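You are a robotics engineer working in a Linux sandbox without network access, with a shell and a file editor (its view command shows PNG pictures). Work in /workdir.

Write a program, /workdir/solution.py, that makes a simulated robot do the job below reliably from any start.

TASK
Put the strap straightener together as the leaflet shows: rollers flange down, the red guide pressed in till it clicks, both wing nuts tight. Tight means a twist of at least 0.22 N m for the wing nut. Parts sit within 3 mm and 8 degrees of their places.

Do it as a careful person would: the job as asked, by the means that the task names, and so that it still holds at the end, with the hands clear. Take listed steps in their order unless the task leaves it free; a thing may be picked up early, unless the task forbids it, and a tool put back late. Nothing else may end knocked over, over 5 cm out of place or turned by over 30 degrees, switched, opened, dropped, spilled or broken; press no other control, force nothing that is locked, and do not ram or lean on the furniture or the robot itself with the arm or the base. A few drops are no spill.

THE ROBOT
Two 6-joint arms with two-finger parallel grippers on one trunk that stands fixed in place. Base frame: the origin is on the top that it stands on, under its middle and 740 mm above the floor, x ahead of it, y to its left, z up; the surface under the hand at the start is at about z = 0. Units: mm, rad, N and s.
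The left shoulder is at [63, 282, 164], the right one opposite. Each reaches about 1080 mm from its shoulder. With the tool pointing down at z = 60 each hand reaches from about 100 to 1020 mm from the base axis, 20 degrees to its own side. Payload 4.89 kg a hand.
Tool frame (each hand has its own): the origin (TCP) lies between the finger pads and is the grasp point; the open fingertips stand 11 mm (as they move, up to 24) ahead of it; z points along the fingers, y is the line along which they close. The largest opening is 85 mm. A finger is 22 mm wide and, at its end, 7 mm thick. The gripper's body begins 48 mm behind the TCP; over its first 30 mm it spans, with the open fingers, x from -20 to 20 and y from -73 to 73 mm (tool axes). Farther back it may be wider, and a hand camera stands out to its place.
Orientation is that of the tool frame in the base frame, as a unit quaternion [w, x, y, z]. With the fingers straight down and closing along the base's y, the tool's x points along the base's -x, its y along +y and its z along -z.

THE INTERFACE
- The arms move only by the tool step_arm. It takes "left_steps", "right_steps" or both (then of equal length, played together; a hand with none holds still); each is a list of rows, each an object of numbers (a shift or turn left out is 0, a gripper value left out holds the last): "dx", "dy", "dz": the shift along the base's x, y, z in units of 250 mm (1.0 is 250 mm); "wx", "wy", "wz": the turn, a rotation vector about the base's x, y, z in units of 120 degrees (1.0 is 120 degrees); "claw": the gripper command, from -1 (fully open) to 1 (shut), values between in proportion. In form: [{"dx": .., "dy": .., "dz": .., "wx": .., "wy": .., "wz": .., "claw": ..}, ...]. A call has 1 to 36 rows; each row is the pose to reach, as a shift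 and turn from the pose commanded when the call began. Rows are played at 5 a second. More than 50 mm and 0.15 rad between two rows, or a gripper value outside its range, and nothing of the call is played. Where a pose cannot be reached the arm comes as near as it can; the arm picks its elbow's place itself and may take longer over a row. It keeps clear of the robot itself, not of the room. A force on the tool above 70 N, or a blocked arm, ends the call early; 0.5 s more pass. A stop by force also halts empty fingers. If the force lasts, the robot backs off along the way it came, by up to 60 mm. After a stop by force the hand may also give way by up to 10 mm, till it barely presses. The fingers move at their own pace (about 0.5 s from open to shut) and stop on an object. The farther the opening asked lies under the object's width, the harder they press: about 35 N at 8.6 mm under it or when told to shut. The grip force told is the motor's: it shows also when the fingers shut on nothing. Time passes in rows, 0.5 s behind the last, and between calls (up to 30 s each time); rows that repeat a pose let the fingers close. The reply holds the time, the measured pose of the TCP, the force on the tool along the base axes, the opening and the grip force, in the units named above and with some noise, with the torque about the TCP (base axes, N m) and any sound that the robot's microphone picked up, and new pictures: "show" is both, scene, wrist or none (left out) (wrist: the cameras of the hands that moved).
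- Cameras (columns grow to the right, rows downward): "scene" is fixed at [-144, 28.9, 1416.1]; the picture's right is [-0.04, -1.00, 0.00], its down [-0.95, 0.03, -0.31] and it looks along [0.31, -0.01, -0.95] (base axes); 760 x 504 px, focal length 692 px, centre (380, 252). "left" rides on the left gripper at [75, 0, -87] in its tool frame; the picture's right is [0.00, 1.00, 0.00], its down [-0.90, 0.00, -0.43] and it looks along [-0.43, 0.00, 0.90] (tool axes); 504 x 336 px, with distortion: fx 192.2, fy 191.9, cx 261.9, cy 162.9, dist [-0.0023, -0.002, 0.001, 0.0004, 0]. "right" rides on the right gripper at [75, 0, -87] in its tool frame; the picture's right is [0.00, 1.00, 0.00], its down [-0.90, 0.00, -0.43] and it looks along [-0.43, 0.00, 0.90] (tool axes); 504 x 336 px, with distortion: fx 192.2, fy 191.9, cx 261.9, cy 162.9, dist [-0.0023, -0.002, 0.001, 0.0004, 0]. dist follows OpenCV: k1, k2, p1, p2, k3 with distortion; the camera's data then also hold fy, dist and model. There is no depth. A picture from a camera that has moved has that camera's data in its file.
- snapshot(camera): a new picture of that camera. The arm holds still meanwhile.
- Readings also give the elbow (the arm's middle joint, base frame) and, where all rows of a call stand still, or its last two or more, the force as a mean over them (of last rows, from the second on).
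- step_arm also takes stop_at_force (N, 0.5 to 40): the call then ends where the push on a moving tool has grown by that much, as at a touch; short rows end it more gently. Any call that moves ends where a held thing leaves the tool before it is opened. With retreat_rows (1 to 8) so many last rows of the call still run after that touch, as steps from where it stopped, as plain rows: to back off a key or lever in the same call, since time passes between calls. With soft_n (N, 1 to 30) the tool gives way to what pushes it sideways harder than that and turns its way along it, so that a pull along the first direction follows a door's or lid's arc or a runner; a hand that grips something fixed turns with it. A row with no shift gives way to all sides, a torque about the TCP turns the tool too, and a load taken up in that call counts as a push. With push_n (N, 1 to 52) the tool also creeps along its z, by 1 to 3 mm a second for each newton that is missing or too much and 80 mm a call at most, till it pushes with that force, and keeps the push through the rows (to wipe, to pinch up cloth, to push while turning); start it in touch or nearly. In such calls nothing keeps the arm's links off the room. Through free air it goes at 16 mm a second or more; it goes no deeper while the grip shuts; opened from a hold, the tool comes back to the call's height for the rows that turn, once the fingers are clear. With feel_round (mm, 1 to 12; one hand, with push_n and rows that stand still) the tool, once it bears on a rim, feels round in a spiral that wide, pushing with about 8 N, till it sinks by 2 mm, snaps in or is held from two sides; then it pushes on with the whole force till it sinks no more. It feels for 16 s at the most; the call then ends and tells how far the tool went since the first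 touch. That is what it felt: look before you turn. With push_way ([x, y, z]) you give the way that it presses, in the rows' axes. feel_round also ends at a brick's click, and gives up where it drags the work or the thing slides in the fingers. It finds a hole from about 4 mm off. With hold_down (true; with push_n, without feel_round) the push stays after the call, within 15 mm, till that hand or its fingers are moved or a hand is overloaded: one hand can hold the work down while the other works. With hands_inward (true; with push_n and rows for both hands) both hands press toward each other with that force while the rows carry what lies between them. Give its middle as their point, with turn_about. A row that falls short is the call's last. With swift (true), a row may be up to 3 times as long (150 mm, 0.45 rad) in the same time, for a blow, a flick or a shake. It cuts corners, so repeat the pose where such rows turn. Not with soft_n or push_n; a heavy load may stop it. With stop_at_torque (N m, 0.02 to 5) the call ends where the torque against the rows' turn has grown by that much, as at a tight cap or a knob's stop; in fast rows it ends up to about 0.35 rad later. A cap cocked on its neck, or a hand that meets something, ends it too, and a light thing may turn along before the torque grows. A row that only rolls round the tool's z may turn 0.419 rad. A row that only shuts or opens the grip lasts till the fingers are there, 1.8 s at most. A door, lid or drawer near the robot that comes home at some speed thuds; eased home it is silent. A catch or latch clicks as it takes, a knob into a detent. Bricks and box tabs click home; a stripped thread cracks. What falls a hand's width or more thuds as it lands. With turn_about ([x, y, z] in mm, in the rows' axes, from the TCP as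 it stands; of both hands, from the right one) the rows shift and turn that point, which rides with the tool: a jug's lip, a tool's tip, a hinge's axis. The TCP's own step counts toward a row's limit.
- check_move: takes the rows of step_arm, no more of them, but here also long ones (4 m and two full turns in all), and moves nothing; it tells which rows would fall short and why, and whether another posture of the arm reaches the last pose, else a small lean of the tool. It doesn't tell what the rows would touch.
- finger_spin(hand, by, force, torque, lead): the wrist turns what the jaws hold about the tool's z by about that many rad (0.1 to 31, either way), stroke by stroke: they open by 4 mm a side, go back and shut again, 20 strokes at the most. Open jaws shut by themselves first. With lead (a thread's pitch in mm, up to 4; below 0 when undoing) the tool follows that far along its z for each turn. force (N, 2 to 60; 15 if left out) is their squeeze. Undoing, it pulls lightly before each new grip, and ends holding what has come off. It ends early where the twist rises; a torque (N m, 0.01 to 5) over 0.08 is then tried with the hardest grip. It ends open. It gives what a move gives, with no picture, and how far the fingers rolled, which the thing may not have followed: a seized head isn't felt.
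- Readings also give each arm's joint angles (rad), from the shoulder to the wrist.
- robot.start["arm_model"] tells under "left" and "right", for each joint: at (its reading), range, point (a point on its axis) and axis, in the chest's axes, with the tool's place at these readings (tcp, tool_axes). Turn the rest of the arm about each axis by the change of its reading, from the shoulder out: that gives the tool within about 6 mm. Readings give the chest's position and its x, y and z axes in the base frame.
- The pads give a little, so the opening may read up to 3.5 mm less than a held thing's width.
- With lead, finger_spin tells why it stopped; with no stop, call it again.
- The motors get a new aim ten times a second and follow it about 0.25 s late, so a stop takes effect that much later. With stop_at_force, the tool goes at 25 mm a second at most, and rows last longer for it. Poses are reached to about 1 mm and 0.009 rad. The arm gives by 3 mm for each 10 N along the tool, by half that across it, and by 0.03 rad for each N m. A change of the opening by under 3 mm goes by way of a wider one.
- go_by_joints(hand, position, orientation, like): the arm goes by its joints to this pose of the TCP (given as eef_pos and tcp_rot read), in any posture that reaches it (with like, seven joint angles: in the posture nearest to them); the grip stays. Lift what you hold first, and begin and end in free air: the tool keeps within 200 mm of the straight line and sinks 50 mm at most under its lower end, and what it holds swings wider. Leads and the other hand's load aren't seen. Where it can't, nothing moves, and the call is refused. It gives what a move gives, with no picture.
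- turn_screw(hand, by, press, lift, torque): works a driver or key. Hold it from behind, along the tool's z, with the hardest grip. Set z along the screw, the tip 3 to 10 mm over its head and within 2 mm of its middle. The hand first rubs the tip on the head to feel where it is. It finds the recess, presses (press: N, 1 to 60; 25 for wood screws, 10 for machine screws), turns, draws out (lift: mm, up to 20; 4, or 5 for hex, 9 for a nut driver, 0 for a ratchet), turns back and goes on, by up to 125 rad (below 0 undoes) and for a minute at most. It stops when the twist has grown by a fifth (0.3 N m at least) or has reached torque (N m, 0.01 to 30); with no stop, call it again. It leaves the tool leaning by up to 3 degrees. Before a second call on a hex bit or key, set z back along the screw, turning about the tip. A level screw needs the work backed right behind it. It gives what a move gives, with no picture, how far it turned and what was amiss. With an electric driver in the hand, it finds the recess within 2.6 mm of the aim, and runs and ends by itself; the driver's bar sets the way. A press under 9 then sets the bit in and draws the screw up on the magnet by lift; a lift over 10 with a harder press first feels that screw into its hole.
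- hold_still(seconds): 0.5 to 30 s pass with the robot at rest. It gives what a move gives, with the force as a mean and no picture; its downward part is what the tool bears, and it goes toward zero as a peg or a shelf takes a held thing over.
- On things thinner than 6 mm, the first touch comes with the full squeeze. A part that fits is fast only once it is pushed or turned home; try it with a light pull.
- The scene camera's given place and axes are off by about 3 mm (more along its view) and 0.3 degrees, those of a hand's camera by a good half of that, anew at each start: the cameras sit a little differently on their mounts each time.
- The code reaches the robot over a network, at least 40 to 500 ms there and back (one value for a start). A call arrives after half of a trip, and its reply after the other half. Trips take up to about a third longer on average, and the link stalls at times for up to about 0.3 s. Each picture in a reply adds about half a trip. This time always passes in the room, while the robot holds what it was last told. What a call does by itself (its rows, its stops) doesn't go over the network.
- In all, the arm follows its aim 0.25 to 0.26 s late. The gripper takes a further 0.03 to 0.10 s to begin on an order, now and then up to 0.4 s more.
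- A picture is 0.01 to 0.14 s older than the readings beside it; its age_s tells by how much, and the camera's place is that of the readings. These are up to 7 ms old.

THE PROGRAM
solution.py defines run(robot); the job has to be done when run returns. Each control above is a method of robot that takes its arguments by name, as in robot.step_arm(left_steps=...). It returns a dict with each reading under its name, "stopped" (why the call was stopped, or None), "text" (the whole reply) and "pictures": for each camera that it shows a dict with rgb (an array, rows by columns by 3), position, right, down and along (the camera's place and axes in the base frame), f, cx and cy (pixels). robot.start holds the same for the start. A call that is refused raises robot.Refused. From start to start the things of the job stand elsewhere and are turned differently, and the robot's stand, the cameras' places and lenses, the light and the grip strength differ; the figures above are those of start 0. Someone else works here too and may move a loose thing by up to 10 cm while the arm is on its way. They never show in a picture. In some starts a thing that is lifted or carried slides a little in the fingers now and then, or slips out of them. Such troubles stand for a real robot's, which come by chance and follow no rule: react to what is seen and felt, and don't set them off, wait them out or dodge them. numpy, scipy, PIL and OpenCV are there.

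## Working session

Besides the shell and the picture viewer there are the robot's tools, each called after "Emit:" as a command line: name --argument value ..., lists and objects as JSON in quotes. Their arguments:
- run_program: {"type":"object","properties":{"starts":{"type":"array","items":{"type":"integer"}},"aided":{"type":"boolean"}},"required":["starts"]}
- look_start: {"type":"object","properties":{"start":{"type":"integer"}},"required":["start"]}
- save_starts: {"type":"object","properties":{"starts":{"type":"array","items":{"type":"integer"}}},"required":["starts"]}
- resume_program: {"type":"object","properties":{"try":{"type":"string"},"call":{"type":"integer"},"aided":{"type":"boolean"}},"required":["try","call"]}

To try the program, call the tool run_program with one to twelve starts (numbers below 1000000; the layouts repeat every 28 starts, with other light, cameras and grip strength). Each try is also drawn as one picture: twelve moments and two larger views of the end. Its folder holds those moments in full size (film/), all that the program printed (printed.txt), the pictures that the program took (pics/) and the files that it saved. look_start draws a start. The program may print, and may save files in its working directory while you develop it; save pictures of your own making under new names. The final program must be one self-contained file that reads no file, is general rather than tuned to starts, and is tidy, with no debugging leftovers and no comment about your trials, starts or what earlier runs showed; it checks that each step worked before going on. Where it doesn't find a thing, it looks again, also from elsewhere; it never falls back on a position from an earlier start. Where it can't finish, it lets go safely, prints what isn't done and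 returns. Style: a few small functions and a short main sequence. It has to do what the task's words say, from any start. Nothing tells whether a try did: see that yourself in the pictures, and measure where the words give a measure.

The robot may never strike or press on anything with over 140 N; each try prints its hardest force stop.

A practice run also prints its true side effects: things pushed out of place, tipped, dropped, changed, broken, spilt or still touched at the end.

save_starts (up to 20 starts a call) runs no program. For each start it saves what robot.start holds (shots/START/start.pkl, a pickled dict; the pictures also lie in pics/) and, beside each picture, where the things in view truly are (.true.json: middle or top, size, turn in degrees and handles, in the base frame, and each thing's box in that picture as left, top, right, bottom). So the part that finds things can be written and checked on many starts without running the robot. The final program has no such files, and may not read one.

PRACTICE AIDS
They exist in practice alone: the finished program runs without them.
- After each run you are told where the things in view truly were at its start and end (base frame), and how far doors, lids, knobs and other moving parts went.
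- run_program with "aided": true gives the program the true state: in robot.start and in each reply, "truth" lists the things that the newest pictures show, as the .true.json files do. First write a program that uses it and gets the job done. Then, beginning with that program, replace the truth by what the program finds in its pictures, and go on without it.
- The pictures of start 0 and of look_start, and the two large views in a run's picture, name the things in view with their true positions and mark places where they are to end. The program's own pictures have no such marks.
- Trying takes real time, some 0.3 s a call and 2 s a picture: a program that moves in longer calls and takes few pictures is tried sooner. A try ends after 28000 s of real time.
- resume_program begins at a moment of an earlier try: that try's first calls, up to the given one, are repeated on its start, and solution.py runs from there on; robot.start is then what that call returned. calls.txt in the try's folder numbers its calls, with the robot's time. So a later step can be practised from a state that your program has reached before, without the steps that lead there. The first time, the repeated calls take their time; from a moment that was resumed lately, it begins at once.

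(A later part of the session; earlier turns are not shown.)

View /workdir/v/a.png

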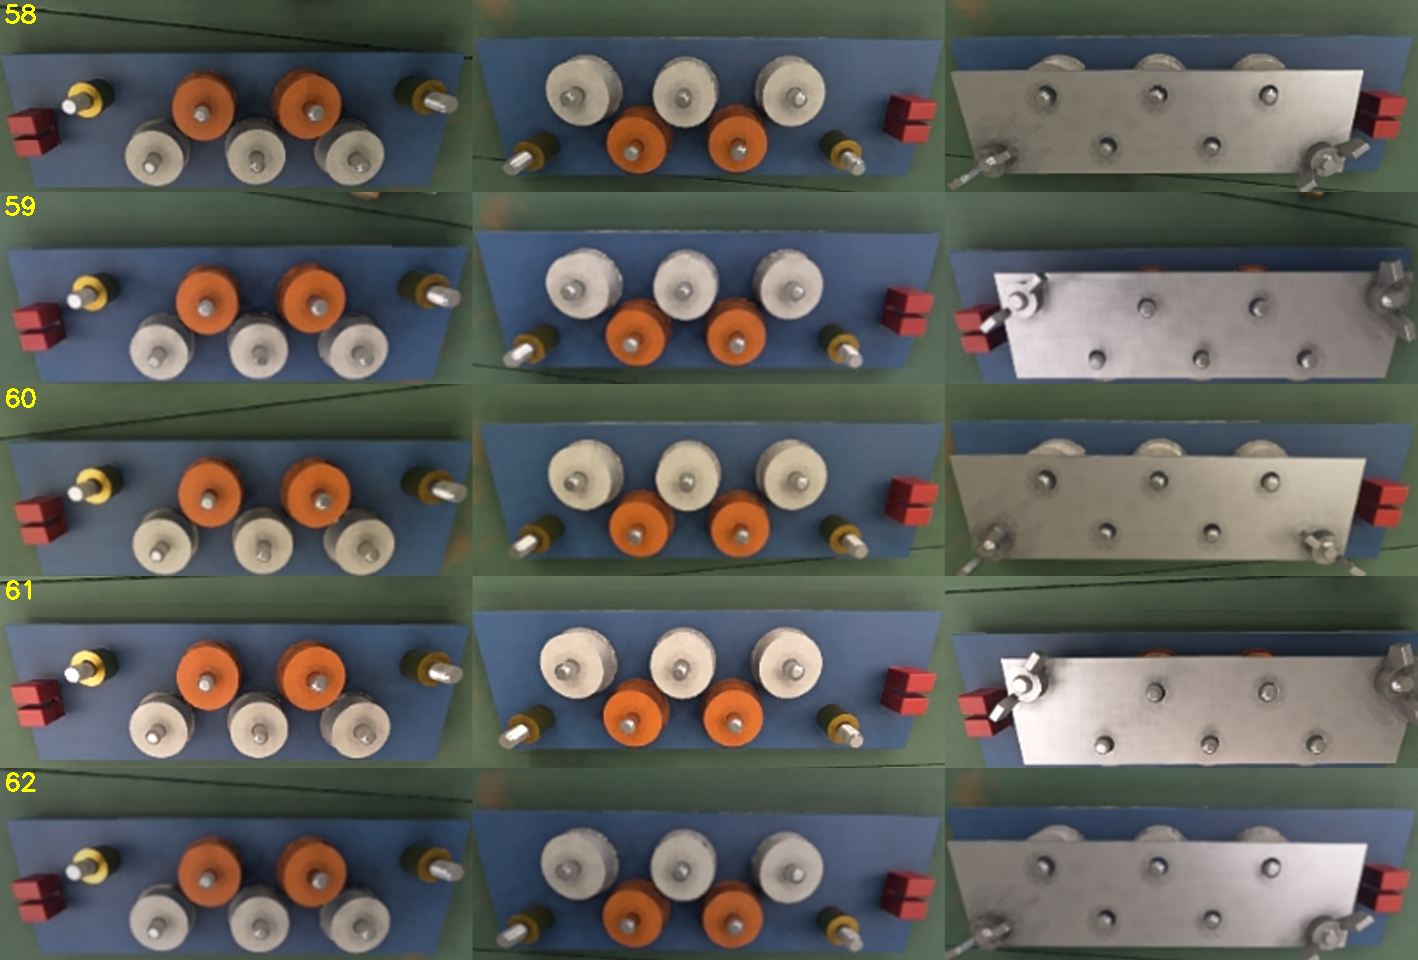

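View /workdir/v/b.png

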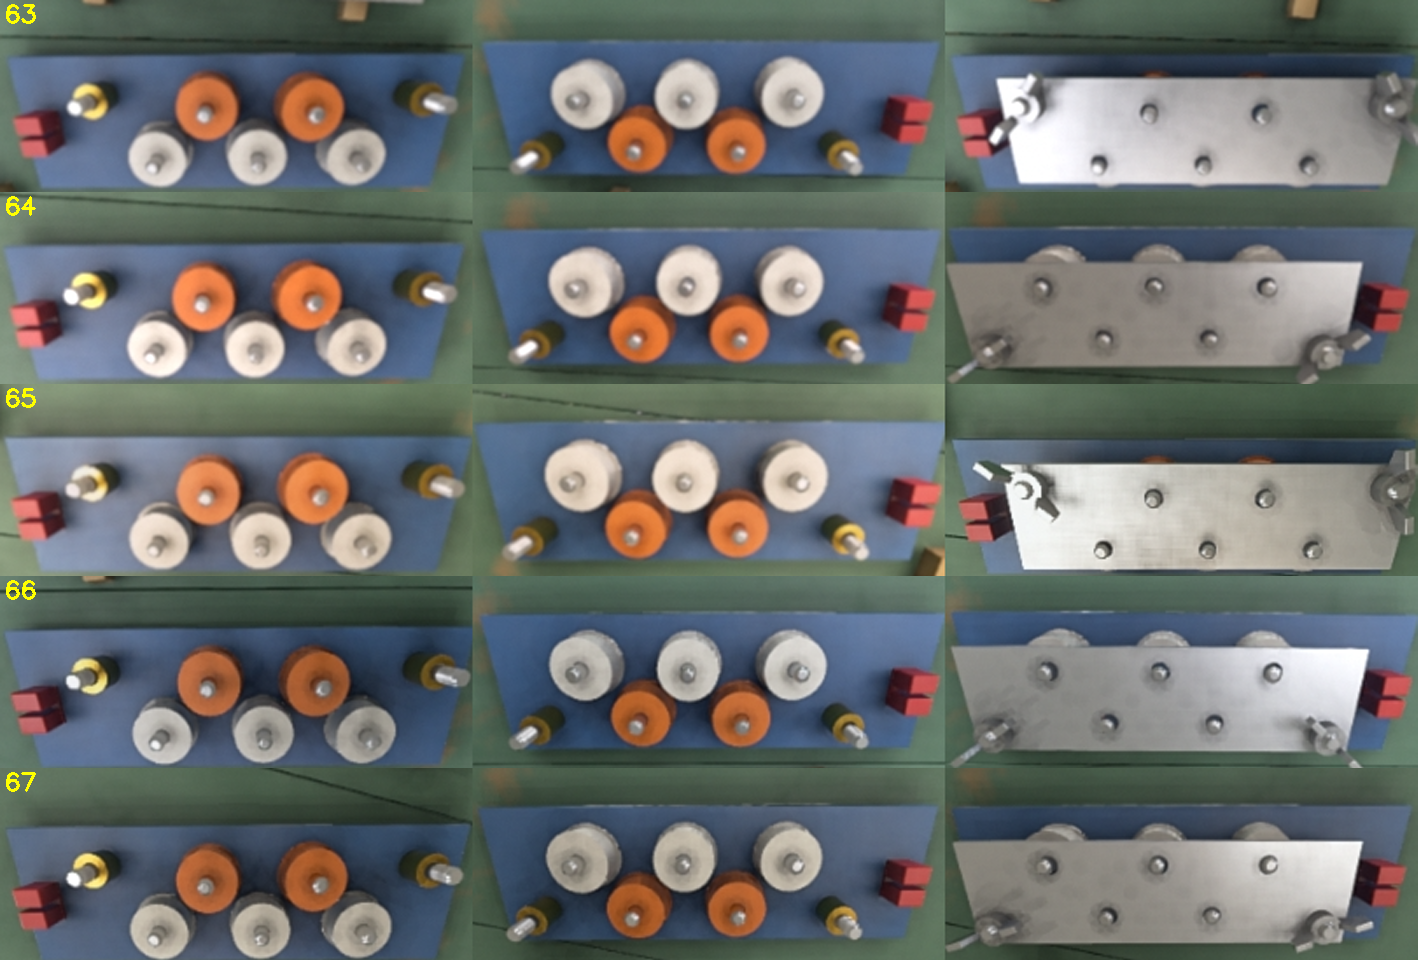

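```bash
cd /workdir && sed -n 880,1262p solution.py
```

```text
        known = (np.minimum(gaps.min(0), gap(part, points)) < 20) | (self.beside_base(points) < 90)
        unseen = (~free & ~known & (hand[:, 2] <= 100)).sum((0, 2))
        # Only a sure part is worth reaching into the unknown.  Far back, it may be a picture on the leaflet.
        risk = 70 if self.doubt(part) < 500 and part.pose[0] < 450 else 250
        return cost + 60 * np.tanh(wooden.sum(-1) / 6) + risk * np.tanh(70 / risk * (unseen / 230 + (unseen / 75) ** 2))

    def free_spots(self, part):
        """Places with bare table all round, the nearest to the base first."""
        size = 40 + np.abs(corners(tuple(part.kind.solids))).max()
        ring = corners((disc(size / 2, 0, 0), disc(size, 0, 0))).reshape(-1, 3)
        others = [t for t in self.things if t is not part] + [self.base]
        spots = [np.r_[x, self.middle()[1] + y, 0] for x in range(200, 420, 30) for y in range(-420, 421, 30)]
        spots = [spot for spot in spots if min(gap(thing, spot) for thing in others) > size
                 and self.seen(spot + ring).mean() > 0.85]
        return sorted(spots, key=lambda spot: np.linalg.norm(spot - self.middle()) + 2 * abs(spot[0] - 310))[:12]


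# ---------------------------------------------------------------- choosing grasps

TILTS = np.arange(-5, 6) * np.pi / 16


@dataclass
class Grasp:
    """A way to hold a part, with the hand's poses that take it so and the part's poses that it may be brought to."""
    width: float        # of the part between the fingers
    play: float         # by which they open wider
    hold: np.ndarray    # the part's pose in the hand
    picks: list
    goals: list
    cost: float = 0
    rough: bool = False     # the part is only to be put aside, so any hold will do

    @property
    def opening(self):
        return self.width + self.play

    def holds(self, opening):
        """Whether fingers that stop at this opening have the part between them."""
        return (2 if self.rough else max(3, self.width - 6)) < opening < self.width + 5.5


@dataclass
class Move:
    """A way to take a part to its seat or, with no seat, to a better position on the table."""
    part: Thing
    seat: Seat
    grasp: Grasp
    pick: tuple         # the hand's pose at the part
    place: tuple        # the hand's pose at the goal
    cost: float


def facings(part, spin):
    """The yaws of a hand that grips the part at this spin, by the tilt that the part has as seen from that hand."""
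    yaw, tilt = part.pose[3], min(part.pose[4], 1.68)  # a nut that lies on its wings drops upright from there
    if part.lying:
        ways = (0, np.pi) if part.kind in (AXLE, SPACER) else (0,)     # these are alike at both ends
        return [(tilt, yaw + np.array(ways)), (-tilt, yaw + np.pi + np.array(ways))] if abs(spin - part.spin) < 0.5 else []
    yaws = yaw - spin + np.arange(part.kind.turns) * 2 * np.pi / part.kind.turns
    return [(0, yaws)] if part.upright else [(np.pi, yaws), (-np.pi, yaws)]


def hand_on(part, yaw, lean, tilt, width):
    """The hand's pose that grips the part, whose tilt seen from the hand is lean."""
    bite = part.kind.bite + max(0, 11 * abs(np.sin(lean - tilt)) - 3)
    tips = to_world(np.r_[part.pose[:3], yaw, lean], [0, 0, bite if abs(lean) < 3 else -bite])
    tips[2] = max(tips[2] - 4 * part.lying, part.floor + 0.5 + 11 * abs(np.sin(tilt)))
    return backed(np.r_[tips, yaw, tilt], finger_reach(width))


def hand_for(goal, hold):
    """The hand's pose that brings the held part to the goal."""
    pose = goal - np.r_[0, 0, 0, hold[3:]]
    pose[:3] -= axes(pose) @ hold[:3]
    return pose


def seat_goals(seat, base, spin):
    return [seat.on(base).pose + [0, 0, 0, k * 2 * np.pi / seat.kind.turns - spin, 0] for k in range(seat.kind.turns)]


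def table_goals(bench, part, height, tilt):
    """Poses on the bare table.  A part that is laid down needs room for a hand to lean over its upper end."""
    goals = [np.r_[spot[:2], height, step * np.pi / 6, tilt] for spot in bench.free_spots(part) for step in range(12)]
    if abs(np.sin(tilt)) < 0.5 or not goals:
        return goals[:36]
    costs = np.zeros(len(goals))
    for turn, lean in ((0, np.pi / 4), (np.pi, -np.pi / 4)):
        hands = [backed(np.r_[goal[:2], 16, goal[3] + turn, lean * np.sign(tilt)], 24) for goal in goals]
        costs += bench.crowding(hands, 46, part) + [min(arm.strain(hand) for arm in bench.arms) for hand in hands]
    return [goals[index] for index in np.argsort(costs)[:12]]


def turned_goals(bench, part, lean):
    """A part is stood upright, one quarter turn at a time."""
    height, tilt = part.kind.rests[1][:2] if abs(lean) > 3 else (-min(solid[5] for solid in part.kind.solids), 0)
    return table_goals(bench, part, height, np.copysign(tilt, lean))


def aligned_grasps(part, goals_for, tilts=TILTS):
    """Grasps that leave the part's lower end free.  The hand tilts on the way by as much as the part must."""
    for spin, width in part.kind.grips.items():
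        for lean, yaws in facings(part, spin):
            goals = goals_for(spin, lean)
            for tilt in tilts:
                if goals and abs(tilt + goals[0][4] - lean) < 1.07:
                    picks = [hand_on(part, yaw, lean, tilt, width) for yaw in yaws]
                    yield Grasp(width, 14, np.r_[to_local(picks[0], part.pose[:3]), 0, lean - tilt], picks, goals)


def plain_grasps(bench, part):
    """Grasps from above that need little room, to put the part down elsewhere as it lies."""
    floor, count = part.outline[:, 2].min(), 4 if part.lying or part.kind.turns <= 2 else 12
    goals = table_goals(bench, part, part.pose[2] - floor, part.pose[4])
    for turn in np.arange(count) * 2 * np.pi / count:
        yaw = part.pose[3] + turn
        along = axes([0, 0, 0, yaw, 0])
        length, width, _ = np.ptp(part.outline @ along, axis=0)
        for side, tilt in product((-1, 0, 1), TILTS[3:8:2]) if width < 60 and goals else ():
            tips = part.pose[:3] + side * (15 if length > 40 else 5) * along[:, 0]
            tips[2] = max(tips[2] - 6, floor + 0.5 + 11 * abs(np.sin(tilt)))
            pick = backed(np.r_[tips, yaw, tilt], finger_reach(width))
            hold = np.r_[to_local(pick, part.pose[:3]), -turn, part.pose[4] - tilt]
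            yield Grasp(width, 8, hold, [pick], goals, 100 + 4 * abs(side), rough=True)


def repetition(pose, opening, miss):
    """How much the hand's pose is like that of a failed move, in its turn and in the places of the fingertips."""
    apart = np.linalg.norm(fingertips(pose, opening)[0] - fingertips(miss.pick, miss.grasp.opening), axis=1).min()
    return 15 * (np.linalg.norm(wrap(pose - miss.pick)[3:]) < 0.45) + 30 * np.exp(-(apart / 5) ** 2)


def moves(bench, part, grasps, seat=None):
    """The moves with these grasps for which there is room."""
    def roomy(poses, opening, misses=(), at_base=False):
        costs = bench.crowding(poses, opening, part, at_base)
        costs += [sum(repetition(pose, opening, miss) for miss in misses if miss) for pose in poses]
        return [(tuple(pose), cost) for pose, cost in zip(poses, costs) if cost < 100]

    for grasp in grasps:
        picks = roomy(grasp.picks, grasp.opening, bench.failures(part), part in bench.strays)
        places = picks and roomy([hand_for(goal, grasp.hold) for goal in grasp.goals], grasp.width + 5, at_base=bool(seat))
        yield from (Move(part, seat, grasp, pick, place, grasp.cost + a + b) for (pick, a), (place, b) in product(picks, places))


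def options(bench, part, seat):
    """Groups of moves for the part; a later group is for when nothing of the earlier one is in reach."""
    kind = part.kind
    direct = moves(bench, part, aligned_grasps(part, lambda spin, _: seat_goals(seat, bench.base, spin),
                                               [0] if kind is NUT else TILTS), seat)
    turning = moves(bench, part, aligned_grasps(part, lambda _, lean: turned_goals(bench, part, lean)))
    aside = moves(bench, part, plain_grasps(bench, part))
    if part.leans:
        return [aside]
    if part in bench.strays:
        settled = kind is seat.kind and part.upright and abs(part.outline[:, 2].min() - DECK) < 3
        return [direct, aside] if settled else [aside]
    return [direct, aside] if part.upright else [chain(turning, aside)]


def ranked(arms, group):
    """The moves with the arms that they may suit: the better ones first, but with few changes of arm."""
    strain = lru_cache(None)(lambda arm, pose: arm.strain(np.array(pose)))
    yaw = lru_cache(None)(lambda arm, pose: arm.unwound(np.array(pose))[3])

    def cost(arm, move):
        turning = abs(yaw(arm, move.pick) - arm.pose[3]) + abs(yaw(arm, move.place) - yaw(arm, move.pick))
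        view = 20 * max(0, move.pick[4]) ** 2   # tilted this way, the camera sees the part at a glancing angle
        return move.cost + strain(arm, move.pick) + strain(arm, move.place) + view + 0.3 * turning + 6 * arm.parked
    choices = [(cost(arm, move), arm, move) for move in group for arm in arms]
    choices.sort(key=lambda choice: (choice[0] // 15, choice[1].parked, choice[0]))
    return [(arm, move) for total, arm, move in choices if total < 150 + move.grasp.cost]


def plan(bench, part, seat):
    """The best move that is in reach; the arm for it is made ready."""
    can_pick = lru_cache(None)(lambda arm, pose: arm.route([backed(np.array(pose), 70), np.array(pose)], TRAVEL))
    can_place = lru_cache(None)(lambda arm, pose: arm.route([raised(np.array(pose), 60), np.array(pose)], TRAVEL))
    with bench.trying(part):
        for arm, move in chain.from_iterable(ranked(bench.arms, group) for group in options(bench, part, seat)):
            bench.use(arm)
            if can_pick(arm, move.pick) and can_place(arm, move.place):
                if not arm.calibrated:
                    bench.calibrate()
                return replace(move, pick=arm.unwound(np.array(move.pick)), place=np.array(move.place))
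        raise Trouble('no grasp is in reach')


# ---------------------------------------------------------------- the steps

AIMS = (0, 0), (0, 0), (2, 0), (-1, 1.7), (-1, -1.7)    # where to feel for a seat, one after the other
HUB = 73.5      # height of the tool with the fingertips round a nut, just clear of the cover
WOUND = 2.3     # how far the wrist turns either way
TIGHT = 0.36    # N m, with a margin for the noise of the reading


def approach(bench, move, *distances):
    """Brings the open hand to these distances from the part."""
    bench.arm.grip(move.grasp.opening)
    bench.arm.travel([backed(move.pick, distance) for distance in distances])


def choose(bench, seat):
    """The part to move next: one that lies on the base, or else one for the seat, seen from close by."""
    if bench.strays and len(bench.failures(bench.strays[0])) < 8:
        return bench.strays[0]
    part = bench.find(seat.kind)
    move = plan(bench, part, seat)
    with bench.trying(part, move):
        # One picture would not tell how an unusual part lies, nor which way up a nut stands.
        views = bench.overhead(part) if likelihood(part) < 1 or part.kind is NUT else []
        if len(views) < 2:
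            approach(bench, move, 70)
            views.append(bench.look())
        return bench.refind(part, views)


def pick_up(bench, move):
    """Takes a last look at the part and grips it."""
    arm, grasp = bench.arm, move.grasp
    approach(bench, move, 70, 27)
    part = fit(move.part, bench.bare([bench.look()], move.part.kind), pull=0.01 + 0.04 * max(0, move.pick[4]))
    bench.forget(move.part)
    if part.score < 0.25:
        raise Trouble('the part has gone')
    move.pick += part.pose - move.part.pose
    arm.settle(backed(move.pick, 27), grasp.play / 5.5)
    arm.go(move.pick, stride=9, exact=True, slack=15 if grasp.rough else 7, stop_at_force=8)
    grasp.hold[:3] = to_local(arm.pose, part.pose[:3]) * [1, 0, 1]
    if not grasp.holds(arm.grip(0)):
        raise Trouble('the fingers did not close on the part')


def set_down(arm, pose):
    """Lowers the held part till it touches."""
    arm.travel([raised(pose, 14)], CARRY)
    arm.go(raised(arm.unwound(pose), -2), stride=4, slack=25, stop_at_force=3)


def insert(bench, move):
    """Lowers the held part into its seat, feeling for it."""
    arm, seat, hold = bench.arm, move.seat, move.grasp.hold
    if seat.kind is NUT:    # with the wrist wound back for screwing
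        move.place[3] = arm.wrist(move.place)[1] + WOUND
    turn = move.place[3] - seat.on(bench.base).pose[3]
    arm.travel([np.r_[move.place[:2], CARRY, move.place[3:]]], CARRY)
    for aim in AIMS:
        held = Thing(seat.kind, np.r_[to_world(arm.pose, hold[:3]), arm.pose[3], 0], -turn)
        if not bench.track_base([bench.look()], [held, replace(held, pose=raised(held.pose, -7))]):
            raise Trouble('the base is not where it was')
        seated = arm.unwound(hand_for(seat.on(bench.base).pose + [0, 0, 0, turn, 0], hold))
        arm.settle(seated + [*aim, seat.depth + 11, 0, 0], 1)
        told = arm.press(10, 4)
        short = arm.pose[2] - seated[2]
        if seat.kind is NUT and short < -7:
            raise Trouble('the nut does not sit on the thread')
        home = short < max(4, seat.depth / 2) or (short < 9 and 'it sank' in told)
        if home and seat.kind is GUIDE:
            told += arm.press(25, 1)
            home = 'snap' in told or arm.pose[2] < seated[2] - 1
        if home:
            return
        arm.rise(CARRY)
    raise Trouble('the part does not go in')


def click_guide(bench, seat):
    """Presses a guide that sits in its slot home with the shut fingers."""
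    arm, guide = bench.arm, seat.on(bench.base)
    home = np.r_[guide.pose[:2], guide.outline[:, 2].max() + finger_reach(0), arm.wrist(guide.pose)[1], 0]
    arm.grip(0)
    arm.travel([raised(home, 14)])
    if 'snap' not in arm.press(25, 1) and arm.pose[2] > home[2] + 1:
        raise Trouble('the guide does not click')


def grip_nut(bench, seat):
    """Closes the fingers on a nut that sits on its stud."""
    arm, pose = bench.arm, np.r_[seat.on(bench.base).pose[:2], HUB, 0, 0]
    pose[3] = arm.wrist(pose)[1] + WOUND
    arm.grip(52)
    arm.travel([raised(pose, 40)])
    if arm.go(pose, stride=9, exact=True, slack=45, stop_at_force=5) or arm.grip(0) < 12:
        raise Trouble('no nut is to be felt on the stud')


def tighten(arm):
    """Screws the held nut down by half turns.  The fingers grip across the hub, so that their edges bear on the wings."""
    for _ in range(20):
        stopped = arm.roll(max(arm.pose[3] - np.pi, arm.bearing - WOUND), 0, 0.16, stop_at_torque=0.25)
        by_the_tips = arm.opening > 33
        if arm.opening < 12:
            raise Trouble('the fingers have lost the nut')
        for _ in range(6 if stopped and not by_the_tips else 0):
            arm.roll(arm.pose[3] - 0.1, 0, 0.05)
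            if arm.twist() > TIGHT and arm.opening > 12:
                return
        across = arm.pose[3] + QUARTER * by_the_tips
        arm.roll(across + (arm.bearing + WOUND + 0.3 - across) // np.pi * np.pi, 48, 0.4)
        arm.go(np.r_[arm.pose[:2], HUB, arm.pose[3], 0])
    raise Trouble('the nut does not come tight')


def let_go(arm):
    arm.grip(arm.opening + 5)
    if arm.pose[2] < CARRY - 5:
        arm.rise(CARRY)


def deliver(bench, move):
    """Takes the held part to its goal or, failing that, back to where it was."""
    arm = bench.arm
    try:
        if move.seat:
            insert(bench, move)
        else:
            set_down(arm, move.place)
    except Trouble:
        if move.grasp.holds(arm.opening):
            arm.rise(CARRY)
            set_down(arm, move.pick)
        raise


def bring(bench, seat):
    """Takes a part to the seat, or only to a better position on the table.  Tells whether it is in the seat."""
    move = plan(bench, choose(bench, seat), seat)
    with bench.trying(move.part, move):
        pick_up(bench, move)
    try:
        bench.arm.rise(CARRY)
        deliver(bench, move)
    finally:
        bench.handled.append(replace(move.part, pose=bench.arm.pose))
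    return bool(move.seat)


def mount(bench, seat):
    """One try at the seat.  Tells whether the part was both felt and seen to be home."""
    if seat.started:
        (grip_nut if seat.kind is NUT else click_guide)(bench, seat)
    elif not bring(bench, seat):
        return False
    if seat.kind is NUT:
        tighten(bench.arm)
    seat.filled = True
    let_go(bench.arm)
    views = [bench.look()]
    return bench.track_base(views) and (seat.kind is NUT or bench.shows(seat, views))


def assemble(bench):
    """Fills the seats in order.  It takes stock after each setback and after each step of the leaflet."""
    setbacks, sure = 0, True
    while setbacks < 24:
        try:
            if not sure:
                let_go(bench.arm)
                bench.survey()
            empty = [seat for seat in bench.seats if not seat.filled]
            if not empty:
                return
            worked = mount(bench, empty[0])
            sure = worked and not empty[0].ends_step
        except (Trouble, bench.robot.Refused) as trouble:
            print(trouble)
            worked = sure = False
        setbacks += not worked


def run(robot):
    bench = Bench(robot)
    try:
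        bench.find_base()
        bench.sweep(bench.arm)
        assemble(bench)
        let_go(bench.arm)
        bench.arm.rise(170)
    except (Trouble, robot.Refused) as trouble:
        print(trouble)
    missing = [seat.kind.name for seat in bench.seats if not seat.filled]
    print('Not done: ' + ', '.join(missing) if missing else 'The straightener is put together.')
```

```bash
cd /workdir && for s in 59 60 65; do echo "== $s"; ls runs/033_start$s; wc -l runs/033_start$s/calls.txt; ls runs/033_start$s/pics | wc -l; done; head -c 1500 runs/033_start65/calls.txt; echo; grep -n -i "left the tool" runs/033_start59/calls.txt | cut -c1-300; grep -n "feel_round" runs/033_start65/calls.txt | cut -c1-260 | head -40
```

```text
== 59
calls.txt
film
film.png
pics
printed.txt
solution.py
867 runs/033_start59/calls.txt
268
== 60
calls.txt
film
film.png
pics
printed.txt
solution.py
714 runs/033_start60/calls.txt
232
== 65
calls.txt
film
film.png
pics
printed.txt
solution.py
837 runs/033_start65/calls.txt
248
1 0.1 s check_move
2 2.3 s step_arm
3 8.6 s step_arm
4 8.7 s check_move
5 12.9 s step_arm
6 13.1 s snapshot
7 13.8 s check_move
8 17.6 s step_arm
9 17.7 s snapshot
10 18.0 s check_move
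11 21.8 s step_arm
12 21.9 s snapshot
13 22.3 s check_move
14 26.3 s step_arm
15 26.4 s snapshot
16 26.7 s check_move
17 30.7 s step_arm
18 30.8 s snapshot
19 32.3 s check_move
20 40.0 s step_arm
21 40.1 s snapshot
22 40.4 s check_move
23 43.0 s step_arm
24 43.1 s snapshot
25 43.4 s check_move
26 45.6 s step_arm
27 45.8 s snapshot
28 46.0 s check_move
29 48.2 s step_arm
30 48.4 s snapshot
31 48.6 s check_move
32 50.9 s step_arm
33 51.0 s snapshot
34 51.2 s check_move
35 53.5 s step_arm
36 53.6 s snapshot
37 66.6 s check_move
38 66.7 s check_move
39 67.9 s step_arm
40 68.1 s check_move
41 71.9 s step_arm
42 72.0 s snapshot
43 73.1 s check_move
44 73.2 s check_move
45 74.1 s step_arm
46 74.2 s check_move
47 75.8 s step_arm
48 75.9 s snapshot
49 78.1 s step_arm
50 80.9 s step_arm
51 82.1 s step_arm
52 83.7 s step_arm
53 83.9 s check_move
54 85.9 s step_arm
55 86.0 s snapshot
56 88.7 s step_arm
57 90.7 s step_arm
58 94.6 s step_arm
59 95.6 s step_arm
60 97.3 s step_arm
61 97.4 s snapshot
62 98.2 s check_move
63 98.3 s check_move
64 99.3 s step_arm
65 99.5 s check_move
66 103.3 s step_arm
67 103.5 s snapshot
68 104.2 s check_move
69 104.3 s check_move
70 105.2 s step_arm
71 105.3 s check_move
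72 107.1 s step_arm
73 107.2 s snapshot
74 109.4 s step_arm
75 112.2 s step_arm
76 113.2 s step_arm
77 114.8
```

```bash
cd /workdir && sed -n 420,880p solution.py
```

```text
        rgb = cv2.undistort(picture['rgb'], self.lens, np.array(picture.get('dist', [0.0] * 5)))
        self.maps = colour_maps(rgb)
        slopes = np.dstack(np.gradient(cv2.GaussianBlur(np.log(np.float32(rgb).mean(-1) + 10), (3, 3), 0)))
        self.edges = slopes / np.maximum(0.1, np.linalg.norm(slopes, axis=-1, keepdims=True))
        self.valid = cv2.erode(np.float32(rgb.any(-1)), np.ones((3, 3)), borderValue=0)
        tips = [(x, y * (arm.opening / 2 - 1), -finger_reach(arm.opening) - 2) for x, y in ((-12, 0), (11, -1), (11, 1))]
        (_, row), *sides = self.project(arm.pose[:3] + np.array(tips) @ arm.axes.T).round().astype(int)
        left, right = sorted(side[0] for side in sides)
        self.valid[row:, :left] = self.valid[row:, right:] = self.valid[row + 80:] = 0
        self.plain = {colour: cv2.erode(cv2.medianBlur(np.uint8(self.maps[colour] > 0.7), 3), np.ones((3, 3)), borderValue=0)
                      for colour in ('table', 'wood')}
        bare = self.maps['table'] > 0.66
        self.grounds = bare, ~bare & (self.maps['table'] + np.maximum(self.maps['wood'], self.maps['blue']) > 0.66)

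    @property
    def position(self):
        return self.place + self.hand_axes @ self.arm.mount

    def project(self, points):
        p = (points - self.position) @ (self.axes @ self.lens.T)
        return p[..., :2] / np.maximum(p[..., 2:], 5)

    def on_level(self, pixel, height):
        """Where the ray through the pixel comes to this height."""
        ray = self.axes @ np.linalg.solve(self.lens, [*pixel, 1])
        return self.position + ray * (height - self.position[2]) / min(ray[2], -1e-3)

    def at(self, points, picture):
        """What a picture that was derived from this view holds at the points."""
        pixels = np.clip(self.project(points).round(), 0, np.array(picture.shape[::-1]) - 1).astype(int)
        return picture[pixels[..., 1], pixels[..., 0]]

    def draw(self, thing, solids, holes=()):
        """A window round the thing and the share of each pixel in it that the solids cover."""
        shapes = self.project(to_world(thing.pose, corners((*solids, *holes)), thing.spin))
        low, high = (np.clip(p, 0, self.valid.shape[::-1]).astype(int)
                     for p in (shapes.min((0, 1)) - 6, shapes.max((0, 1)) + 7))
        size = np.maximum(high - low, 0)
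        if size.min() < 2:
            return np.s_[:2, :2], np.zeros((2, 2), np.float32)
        fine = np.zeros(size[::-1] * 4, np.uint8)
        for i, shape in enumerate((shapes - low) * 4 + 1.5):
            cv2.fillConvexPoly(fine, cv2.convexHull(np.int32(np.clip(shape, -2e4, 2e4) * 8)), 255 * (i < len(solids)), shift=3)
        cover = cv2.resize(fine, tuple(size), interpolation=cv2.INTER_AREA) / np.float32(255)
        return np.s_[low[1]:high[1], low[0]:high[0]], cover

    def without(self, things):
        """The same view with these things blanked out."""
        view = copy(self)
        view.valid = self.valid.copy()
        for thing in things:
            window, cover = self.draw(thing, thing.kind.solids)
            view.valid[window] *= cv2.dilate(cover, np.ones((3, 3))) == 0
        return view

    def stripped(self):
        """The same view with only what it shows of bare surfaces."""
        view = copy(self)
        view.maps = view.edges = view.valid = view.grounds = None
        return view

    def surround(self, thing):
        """The shares of the band round the thing's outline that are table, and wood or base."""
        window, cover = self.draw(thing, thing.kind.solids)
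        inner, outer = (cv2.dilate(cover, np.ones((n, n))) > 0 for n in (5, 13))
        band = (outer & ~inner) * self.valid[window]
        size = max(band.sum(), min(0.8 * (outer & ~inner).sum(), 500), 80)
        return np.array([(band * ground[window]).sum() for ground in self.grounds]) / size

    def contrast(self, thing):
        """The contrast found along the thing's outline and holes, and the contrast that there should be."""
        kind = thing.kind
        if not kind.colour:
            window, cover = self.draw(thing, kind.solids)
            normals = np.dstack(np.gradient(cover)) * self.valid[window][..., None]
            return np.array([abs((normals * self.edges[window]).sum(-1)).sum(), np.linalg.norm(normals, axis=-1).sum()])
        eye = to_local(thing.pose, self.position, thing.spin)
        holes = [hole for hole in kind.holes if np.copysign(1, hole[6]) * eye[2] > 0.3 * np.linalg.norm(eye)]
        marks = [(kind.colour, thing.faces, holes) if thing.faces else (kind.colour, kind.solids, ())]
        sums = np.zeros(2)
        for colour, solids, holes in marks + [('hole', holes, ())] * bool(holes):
            window, cover = self.draw(thing, solids, holes)
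            valid = self.valid[window]
            weight = (cover * cv2.blur(valid, (9, 9)) - cv2.blur(cover * valid, (9, 9))) * valid
            sums += (weight * (self.maps[colour][window] - 0.5)).sum(), (weight * (cover - 0.5)).sum()
        return sums


def match(thing, views, doubt=2):
    """How well the thing shows in the views, 1 at best.  Doubt counts against small or hidden things."""
    found, due = sum((view.contrast(thing) for view in views), np.zeros(2))
    return found / (due + doubt)


def climb(score, start, steps, precision=0.03):
    """Looks for the highest score near the start, along the entries that have a step.  Gives the place and the score."""
    ways = np.diag(steps)[np.nonzero(steps)]
    simplex = np.vstack([np.zeros(len(ways)), np.eye(len(ways))]) - 0.2
    best = minimize(lambda x: -score(start + x @ ways), simplex[0], method='Nelder-Mead',
                    options=dict(initial_simplex=simplex, xatol=precision, fatol=1))
    return start + best.x @ ways, -best.fun


def fit(thing, views, precision=0.03, pull=0, lift=False):
    """The thing, shifted and turned to where it matches the views best.  Pull holds it near where it is."""
    reach = np.abs(corners(tuple(thing.kind.solids))).max()
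    steps = np.array([3, 3, 4 * lift, 3 / reach if thing.lying or thing.kind.turns <= 2 else 0, 0])

    def score(pose):
        change = (pose - thing.pose)[:4] * [1, 1, 1, reach]
        return match(replace(thing, pose=pose), views) - pull * np.linalg.norm(change) - 0.006 * abs(change[2])
    pose, best = climb(score, thing.pose, steps, precision)
    return replace(thing, pose=pose, score=best)


def best_fit(ways, views, count, others=()):
    """The best that comes of fitting so many of the ways, and the others, at any height."""
    ways = sorted(ways, key=lambda way: -match(way, views, 12))[:count]
    return max((fit(way, views, 0.1, 0.002, lift=True) for way in (*ways, *others)), key=lambda way: match(way, views, 12))


def propped(part, views):
    """The part as it leans on something, if the views show that better than a plain rest."""
    ways = [replace(part, pose=part.pose + [0, 0, -8 if part.floor else 8, 0, k / 4], leans=True) for k in range(-2, 3)]
    best = best_fit([], views, 0, ways)
    return best if best.score > match(part, views) + 0.07 else part


def patches(colour, view):
    """The middle and the area in the picture, and the direction on the table, of each patch of this colour."""
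    mask = cv2.morphologyEx(np.uint8(view.maps[colour] * view.valid > 0.55), cv2.MORPH_CLOSE, np.ones((2, 2)))
    _, labels, stats, middles = cv2.connectedComponentsWithStats(mask)
    for index in np.flatnonzero(stats[1:, 4] >= 5) + 1:
        along = np.linalg.eigh(np.cov(np.nonzero(labels == index)[::-1]))[1][:, 1]
        x, y, _ = view.on_level(middles[index] + along, 0) - view.on_level(middles[index], 0)
        yield middles[index], stats[index, 4], np.arctan2(y, x)


def guesses(kind, view, patch, floors=(0, DECK)):
    """The ways in which a part of this kind could lie where the patch is."""
    middle, area, direction = patch
    for floor, (height, tilt, spin) in product(floors, kind.rests):
        thing = Thing(kind, np.r_[0, 0, floor + height, direction, tilt], spin, floor)
        thing.pose[:2] = view.on_level(middle, floor + height + (thing.faces[0][6] if thing.faces else 0))[:2]
        if thing.pose[0] < -50 or np.linalg.norm(thing.pose[:2] - view.place[:2]) > 150 + 0.85 * view.place[2]:
            continue
        if thing.outline[:, 2].min() < -2 or not 0.3 < area / (view.draw(thing, thing.faces or kind.solids)[1].sum() + 1) < 2:
            continue
        if kind.turns == 1:     # a long part, which may be only half in the picture
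            poses = [np.r_[to_world(thing.pose, [shift, 0, 0]), direction + turn, 0]
                     for shift in range(-64, 65, 8) for turn in (0, np.pi)]
        else:
            turns = np.arange(16) * np.pi / 8 if thing.lying else np.arange(24 // kind.turns) * np.pi / 12
            poses = [thing.pose + [0, 0, 0, turn, 0] for turn in turns]
        ways = sorted((replace(thing, pose=pose) for pose in poses), key=lambda way: -match(way, [view]))
        yield from ways[:2 + 2 * (kind.turns == 1)]


def stands_free(thing, view):
    table, stand = view.surround(thing)
    return table + stand > 0.83 and (stand if thing.floor else table) > 0.3


def in_hole(thing):
    return thing.outline[:, 2].min() < thing.floor - 7


def likelihood(thing):
    """Parts mostly stand upright on the table, and axles in their holder."""
    if thing.kind is AXLE and thing.upright:
        return 1 if in_hole(thing) else 0.75
    return (1 if thing.upright else 0.92) * (1 if abs(thing.pose[2] - thing.kind.rests[0][0]) < 8 else 0.93)


def candidates(kinds, view):
    """The best ways to explain each patch in the view."""
    for kind in kinds:
        for patch in patches(kind.colour, view):
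            ways = [fit(way, [view], 0.2) for way in guesses(kind, view, patch) if view.surround(way).sum() > 0.5]
            ways = [way for way in ways if way.score > 0.3 and stands_free(way, view)]
            yield from (way for way in ways if way.score > 0.8 * max(w.score for w in ways))


def showing(thing, views):
    return [view for view in views if view.surround(thing).sum() > 0.5]


def detect(kinds, views, known=()):
    """The things of these kinds that the views agree on."""
    ways = [*known, *(way for view in views for way in candidates(kinds, view))]
    ways = [fit(way, clear, 0.1) for way in ways if (clear := showing(way, views))]
    things = []
    for thing in sorted(ways, key=lambda way: -match(way, showing(way, views), 12) * likelihood(way)):
        if match(thing, showing(thing, views)) > 0.35 and all(gap(other, thing.pose[:3]) > 5 for other in things):
            things.append(thing)
            views = [view.without([thing]) for view in views]
    return things


# ---------------------------------------------------------------- what is where

class Bench:
    """The arms, and all that their cameras have shown."""

    def __init__(self, robot):
        self.robot, self.seats = robot, leaflet()
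        self.arms = Arm(robot, 'left'), Arm(robot, 'right')
        self.arm, self.base = self.arms[0], None
        self.things, self.strays = [], []       # loose parts off the base and on it
        self.handled = []                       # parts at the places where they were last in the hand
        self.overviews, self.misses = [], []

    def use(self, arm):
        for other in self.arms:
            if other is not arm:
                other.park()
        arm.unpark()
        self.arm = arm

    def mounted(self, base=None, but=None):
        base = base or self.base
        parts = [seat.on(base) for seat in self.seats if seat.filled and seat is not but]
        return [Thing(POSTS, base.pose)] + [replace(part, kind=SPUN_NUT) if part.kind is NUT else part for part in parts]

    def middle(self):
        return to_world(self.base.pose, [*BASE.solids[0][:2], 0])

    def look(self):
        return View(self.robot.snapshot(camera=self.arm.name)['pictures'][self.arm.name], self.arm)

    def looks(self, poses):
        """The views from those poses that are in reach."""
        for pose in poses:
            way = self.arm.route([np.array(pose, float)], max(pose[2], 170))
            if way:
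                self.arm.go(*way)
                yield self.look()

    def find_base(self):
        for arm in sorted(self.arms, key=lambda arm: arm.parked):
            self.use(arm)
            for view in self.looks([330, arm.side * y, 400, -arm.side * QUARTER, 0] for y in (100, 500, 300, -100, 700)):
                self.remember([view])
                for self.base in detect([BASE], [view]):
                    if self.calibrate() > 0.55:
                        return
        raise Trouble('the base is not to be seen')

    def round_base(self):
        """Poses from which the hand's camera sees the base from its four sides."""
        poses = [np.r_[self.middle()[:2], 130 if k % 2 else 170, self.base.pose[3] + k * QUARTER, 0] for k in range(4)]
        poses = [self.arm.unwound(np.r_[to_world(pose, [30, 0, 0]), pose[3:]]) for pose in poses]
        return sorted(poses, key=lambda pose: pose[3], reverse=bool(self.arm.pose[3] > self.arm.bearing))

    def calibrate(self):
        """Measures the base and the camera's place on the hand from several sides.  Gives how well they match."""
        arm, yaw, views = self.arm, self.base.pose[3], list(self.looks(self.round_base()))
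        arm.calibrated = True
        if not views:
            return 0
        turned = Thing(BASE, np.r_[2 * self.middle() - self.base.pose[:3], yaw + np.pi, 0])
        self.base = max((fit(base, views) for base in (self.base, turned)),
                        key=lambda base: base.score + sum(match(thing, views) for thing in self.mounted(base)))
        views = [view.without(self.mounted()) for view in views]

        def score(values):
            arm.mount[:] = values[5:]
            return match(Thing(BASE, values[:5]), views) - 2e-4 * values[5:] @ values[5:]
        values = np.r_[self.base.pose, arm.mount]
        for _ in range(2):
            values, best = climb(score, values, [2, 2, 0, 0.01, 0, *[2 * (len(views) > 1)] * 3])
        self.base.pose, arm.mount[:] = values[:5], values[5:] * (best > 0.55)
        return best

    def track_base(self, views, held=()):
        """Follows small shifts of the base.  Tells whether it is still there."""
        views = [view.without([*self.mounted(), *held]) for view in views]
        base = fit(self.base, views, pull=0.03)
        found, due = sum((view.contrast(base) for view in views), np.zeros(2))
        if base.score > 0.45 and due > 120:
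            self.base = base
        return due < 120 or found > 0.3 * due

    def update(self, views, kinds=PARTS):
        """Brings the list of loose parts up to date."""
        views = [view.without(self.mounted() + self.strays + [t for t in self.things if t.kind not in kinds]) for view in views]
        found = [t for t in detect(kinds, views, [t for t in self.things if t.kind in kinds]) if self.beside_base(t.pose) > 0]

        def outdated(thing):
            clear = [view for view in views if view.surround(thing).sum() > 0.83]
            return any(gap(new, thing.pose[:3]) < 5 for new in found) or (clear and match(thing, clear) < 0.25)
        self.things = found + [t for t in self.things if t.kind not in kinds or not outdated(t)]

    def remember(self, views):
        """Keeps what the first and the latest views show of free space.  Gives the views as a list."""
        views = list(views)
        self.overviews += [view.stripped() for view in views]
        del self.overviews[12:-16]
        return views

    def sweep(self, arm):
        """Looks along the table, on both sides of the base."""
        self.use(arm)
        ys = self.middle()[1] + arm.side * np.array([420, 250, 80, -90, -260])
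        self.remember(self.looks([[470, ys[1], 400, -arm.side * QUARTER, 0]]))
        xs = np.maximum(290, arm.foot[0] + np.sqrt(np.maximum(0, 285 ** 2 - (ys - arm.foot[1]) ** 2)))
        self.update(self.remember(self.looks([x, y, 220, -arm.side * QUARTER, 0] for x, y in zip(xs, ys))))

    def comb(self, arm):
        """Looks from other sides and nearer to the robot, where the arm may have hidden something."""
        self.use(arm)
        ys = self.middle()[1] + np.arange(-400, 401, 200)
        places = [(x, y, 220) for x, column in ((120, ys), (300, ys[::-1])) for y in column]
        self.update(self.remember(self.looks([*place, arm.wrist(np.r_[place, 0, 0])[1], 0] for place in places)))

    def beside_base(self, point):
        """How far the point is outside the base, seen from above."""
        return gap(self.base, point[..., :3] * [1, 1, 0])

    def bare(self, views, kind, seat=None):
        """The views without what is mounted and might be taken for a part of this kind, but for this seat."""
        posts, *things = self.mounted(but=seat)
        if kind is NUT_SHAPE:
            things = [Thing(PEGS, posts.pose)] + [thing for thing in things if thing.kind is SPUN_NUT]
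        return [view.without(things + [posts] * (kind.colour == 'grey')) for view in views]

    def shows(self, seat, views):
        """Whether a part shows in the seat."""
        return fit(seat.on(self.base), self.bare(views, seat.kind, seat), 0.1, pull=0.05).score > seat.least

    def covered(self, seat):
        return any(other.filled and gap(Thing(other.kind, np.r_[other.at, 0, 0]), np.r_[seat.at[:2], other.at[2]]) <= 0
                   for other in self.seats[self.seats.index(seat) + 1:])

    def on_base(self, kind, seats, views):
        """The part of this kind that shows best on the base or in one of these seats."""
        views = self.bare(views, kind)
        patched = [(view, patch) for view in views for patch in patches(kind.colour, view)
                   if self.beside_base(view.on_level(patch[0], 40)) < 25]
        ways = [way for view, patch in patched for way in guesses(kind, view, patch, LEDGES)
                if self.beside_base(way.pose) < 5 and not in_hole(way)]
        return best_fit(ways, views, 6, [seat.on(self.base) for seat in seats])

    def on_cover(self, views):
        """A loose nut on the cover or on a stud, if there is one."""
        views = self.bare(views, NUT_SHAPE)
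        points = to_world(self.base.pose, list(product(range(-96, 97, 2), range(-6, 39, 2), [50])))
        points = points[gap(Thing(PEGS, self.base.pose), points) > 4]
        edges = sum(view.at(points, view.valid * np.linalg.norm(view.edges, axis=-1)) for view in views)
        busy = points[edges > sum(view.at(points, view.valid) for view in views) / 2 + 0.25]
        if len(busy) < 25:
            return None
        ways = [Thing(NUT_SHAPE, np.r_[np.median(busy[:, :2], axis=0) + shift, TOP + height, k * np.pi / 8, tilt], spin, TOP)
                for height, tilt, spin in NUT.rests for k in range(16) for shift in product((-6, 0, 6), repeat=2)]
        ways += [replace(seat.on(self.base), kind=NUT_SHAPE, pose=seat.on(self.base).pose + [0, 0, -2, k * np.pi / 8, 0])
                 for seat in self.seats if seat.kind is NUT and not seat.filled for k in range(8)]
        return best_fit(ways, views, 12)

    def inspect(self, kind, views):
        """Checks the seats of this kind.  Gives a part that lies on the base instead, if there is one."""
        seats = [seat for seat in self.seats if seat.kind is kind and not self.covered(seat)]
        fastened = kind in (GUIDE, NUT)     # whether these are home can only be felt
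        for seat in seats:
            seat.filled, seat.started = seat.filled and (fastened or self.shows(seat, views)), False
        while empty := [seat for seat in seats if not seat.filled]:
            part = (kind is NUT and self.on_cover(views)) or self.on_base(kind, empty, views)
            seat = next((seat for seat in empty if seat.holds(part, self.base)), None)
            if not seat:
                return part if part.score > 0.4 and part.outline[:, 2].min() > DECK - 7 else None
            if fastened:
                seat.started = True
                return None
            seat.filled = True

    def survey(self):
        """Takes stock: where the base is, which seats are filled, and what lies on the base or near it."""
        views = list(self.looks([self.arm.above(TRAVEL), *self.round_base()]))
        if not self.arm.calibrated:
            self.calibrate()
        if not self.track_base(views):
            self.things = []
            self.find_base()
            raise Trouble('the base has moved')
        self.strays = []
        for kind in PARTS:
            if any(part.kind is kind for part in self.handled) and (stray := self.inspect(kind, views)):
                self.strays.append(stray)
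                break
        self.update(self.remember(views))

    @contextmanager
    def trying(self, part, move=None):
        """Remembers the try at this part, unless it comes off."""
        self.misses.append((part, move))
        yield
        self.misses.pop()

    def forget(self, *parts):
        self.things, self.strays = ([thing for thing in things if thing not in parts] for things in (self.things, self.strays))

    def failures(self, thing):
        """The move of each try at this thing that came to nothing."""
        return [move for part, move in self.misses if np.linalg.norm(part.pose[:2] - thing.pose[:2]) < 12]

    def doubt(self, thing):
        """Parts show well.  They lie near the base and mostly upright, or else near where they left the hand."""
        unusual = np.linalg.norm(thing.pose[:3] - self.middle()) + 1500 * (1 - likelihood(thing))
        strayed = [2 * np.linalg.norm(thing.pose[:2] - part.pose[:2]) for part in self.handled if part.kind is thing.kind]
        return min([unusual, *strayed]) + 1500 * max(0, 0.66 - thing.score)

    def find(self, kind):
        """The least doubtful loose part of this kind.  The more doubt there is, the longer it searches."""
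        searches = [(search, arm) for arm in sorted(self.arms, key=lambda arm: arm.parked) for search in (self.sweep, self.comb)]
        for limit in (560, 600, 700, 750, 1000):
            doubts = {t: self.doubt(t) + 120 * min(4, len(self.failures(t))) for t in self.things if t.kind is kind}
            if min(doubts.values(), default=limit) < limit:
                return min(doubts, key=doubts.get)
            if searches:
                search, arm = searches.pop(0)
                search(arm)
        raise Trouble('the part is not to be seen')

    def overhead(self, part):
        """Views of the part from two sides, as far as there is room."""
        poses = [np.r_[part.pose[:2], 110, self.arm.bearing + k * np.pi / 3, 0] for k in range(6)]
        costs = self.crowding(poses, self.arm.opening, part) + [self.arm.strain(pose) for pose in poses]
        first = min(range(6), key=lambda k: costs[k] + costs[k - 2])
        return self.remember(self.looks(poses[k] for k in (first, first - 2) if costs[k] < 60))

    def refind(self, part, views):
        """The part as it shows from close by."""
        before = set(self.things)
        self.update(views, [part.kind])
        near = [t for t in self.things if t not in before and np.linalg.norm(t.pose[:2] - part.pose[:2]) < 14]
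        self.forget(part, *near[:1])
        if not near:
            raise Trouble('the part is not where it was seen')
        may_lean = len(views) > 1 and min(likelihood(part), likelihood(near[0])) < 1
        self.things.append(propped(near[0], self.bare(views, part.kind)) if may_lean else near[0])
        return self.things[-1]

    def seen(self, points, colour='table'):
        return np.any([view.at(points, view.plain[colour]) for view in self.overviews], axis=0)

    def crowding(self, poses, opening, part, at_base=False):
        """For each pose, how near the hand comes to other things or to space that was not seen to be free."""
        hand, poses = hand_points(opening), np.array(poses)
        points = np.array([to_world(pose, hand) for pose in poses])
        others = [t for t in self.things + self.strays if t is not part] + [self.base, Thing(FEET, np.zeros(5))] + self.mounted()
        gaps = np.array([gap(thing, points) for thing in others]) - 6 * (hand[:, 2] >= 48)
        nearest = np.vstack([gaps.min(-1), (points[..., 2] + 4 - 0.12 * hand[:, 2]).min(-1)])
        cost = 0.6 * (np.maximum(0, 7 - nearest) ** 2).sum(0) + 100 * (nearest < -2.5).any(0)
        # The wrist must not lean out toward the tall things at the back of the table.
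        wrists = np.array([to_world(pose, [0, 0, 310])[0] for pose in poses])
        cost += (np.maximum(0, wrists - np.maximum(poses[:, 0], self.middle()[0] + 170)) / 10) ** 2
        if at_base:
            return cost
        wooden = (points[..., 2] < DECK + 2) & self.seen(points, 'wood') & ~self.seen(points)
        margins = np.array([to_world(pose, with_margin(hand)) for pose in poses]).swapaxes(0, 1)
        free = self.seen(margins) | (self.seen(margins * [1, 1, 0.6]) & self.seen(margins * [1, 1, 0.3]))
        known = (np.minimum(gaps.min(0), gap(part, points)) < 20) | (self.beside_base(points) < 90)
```

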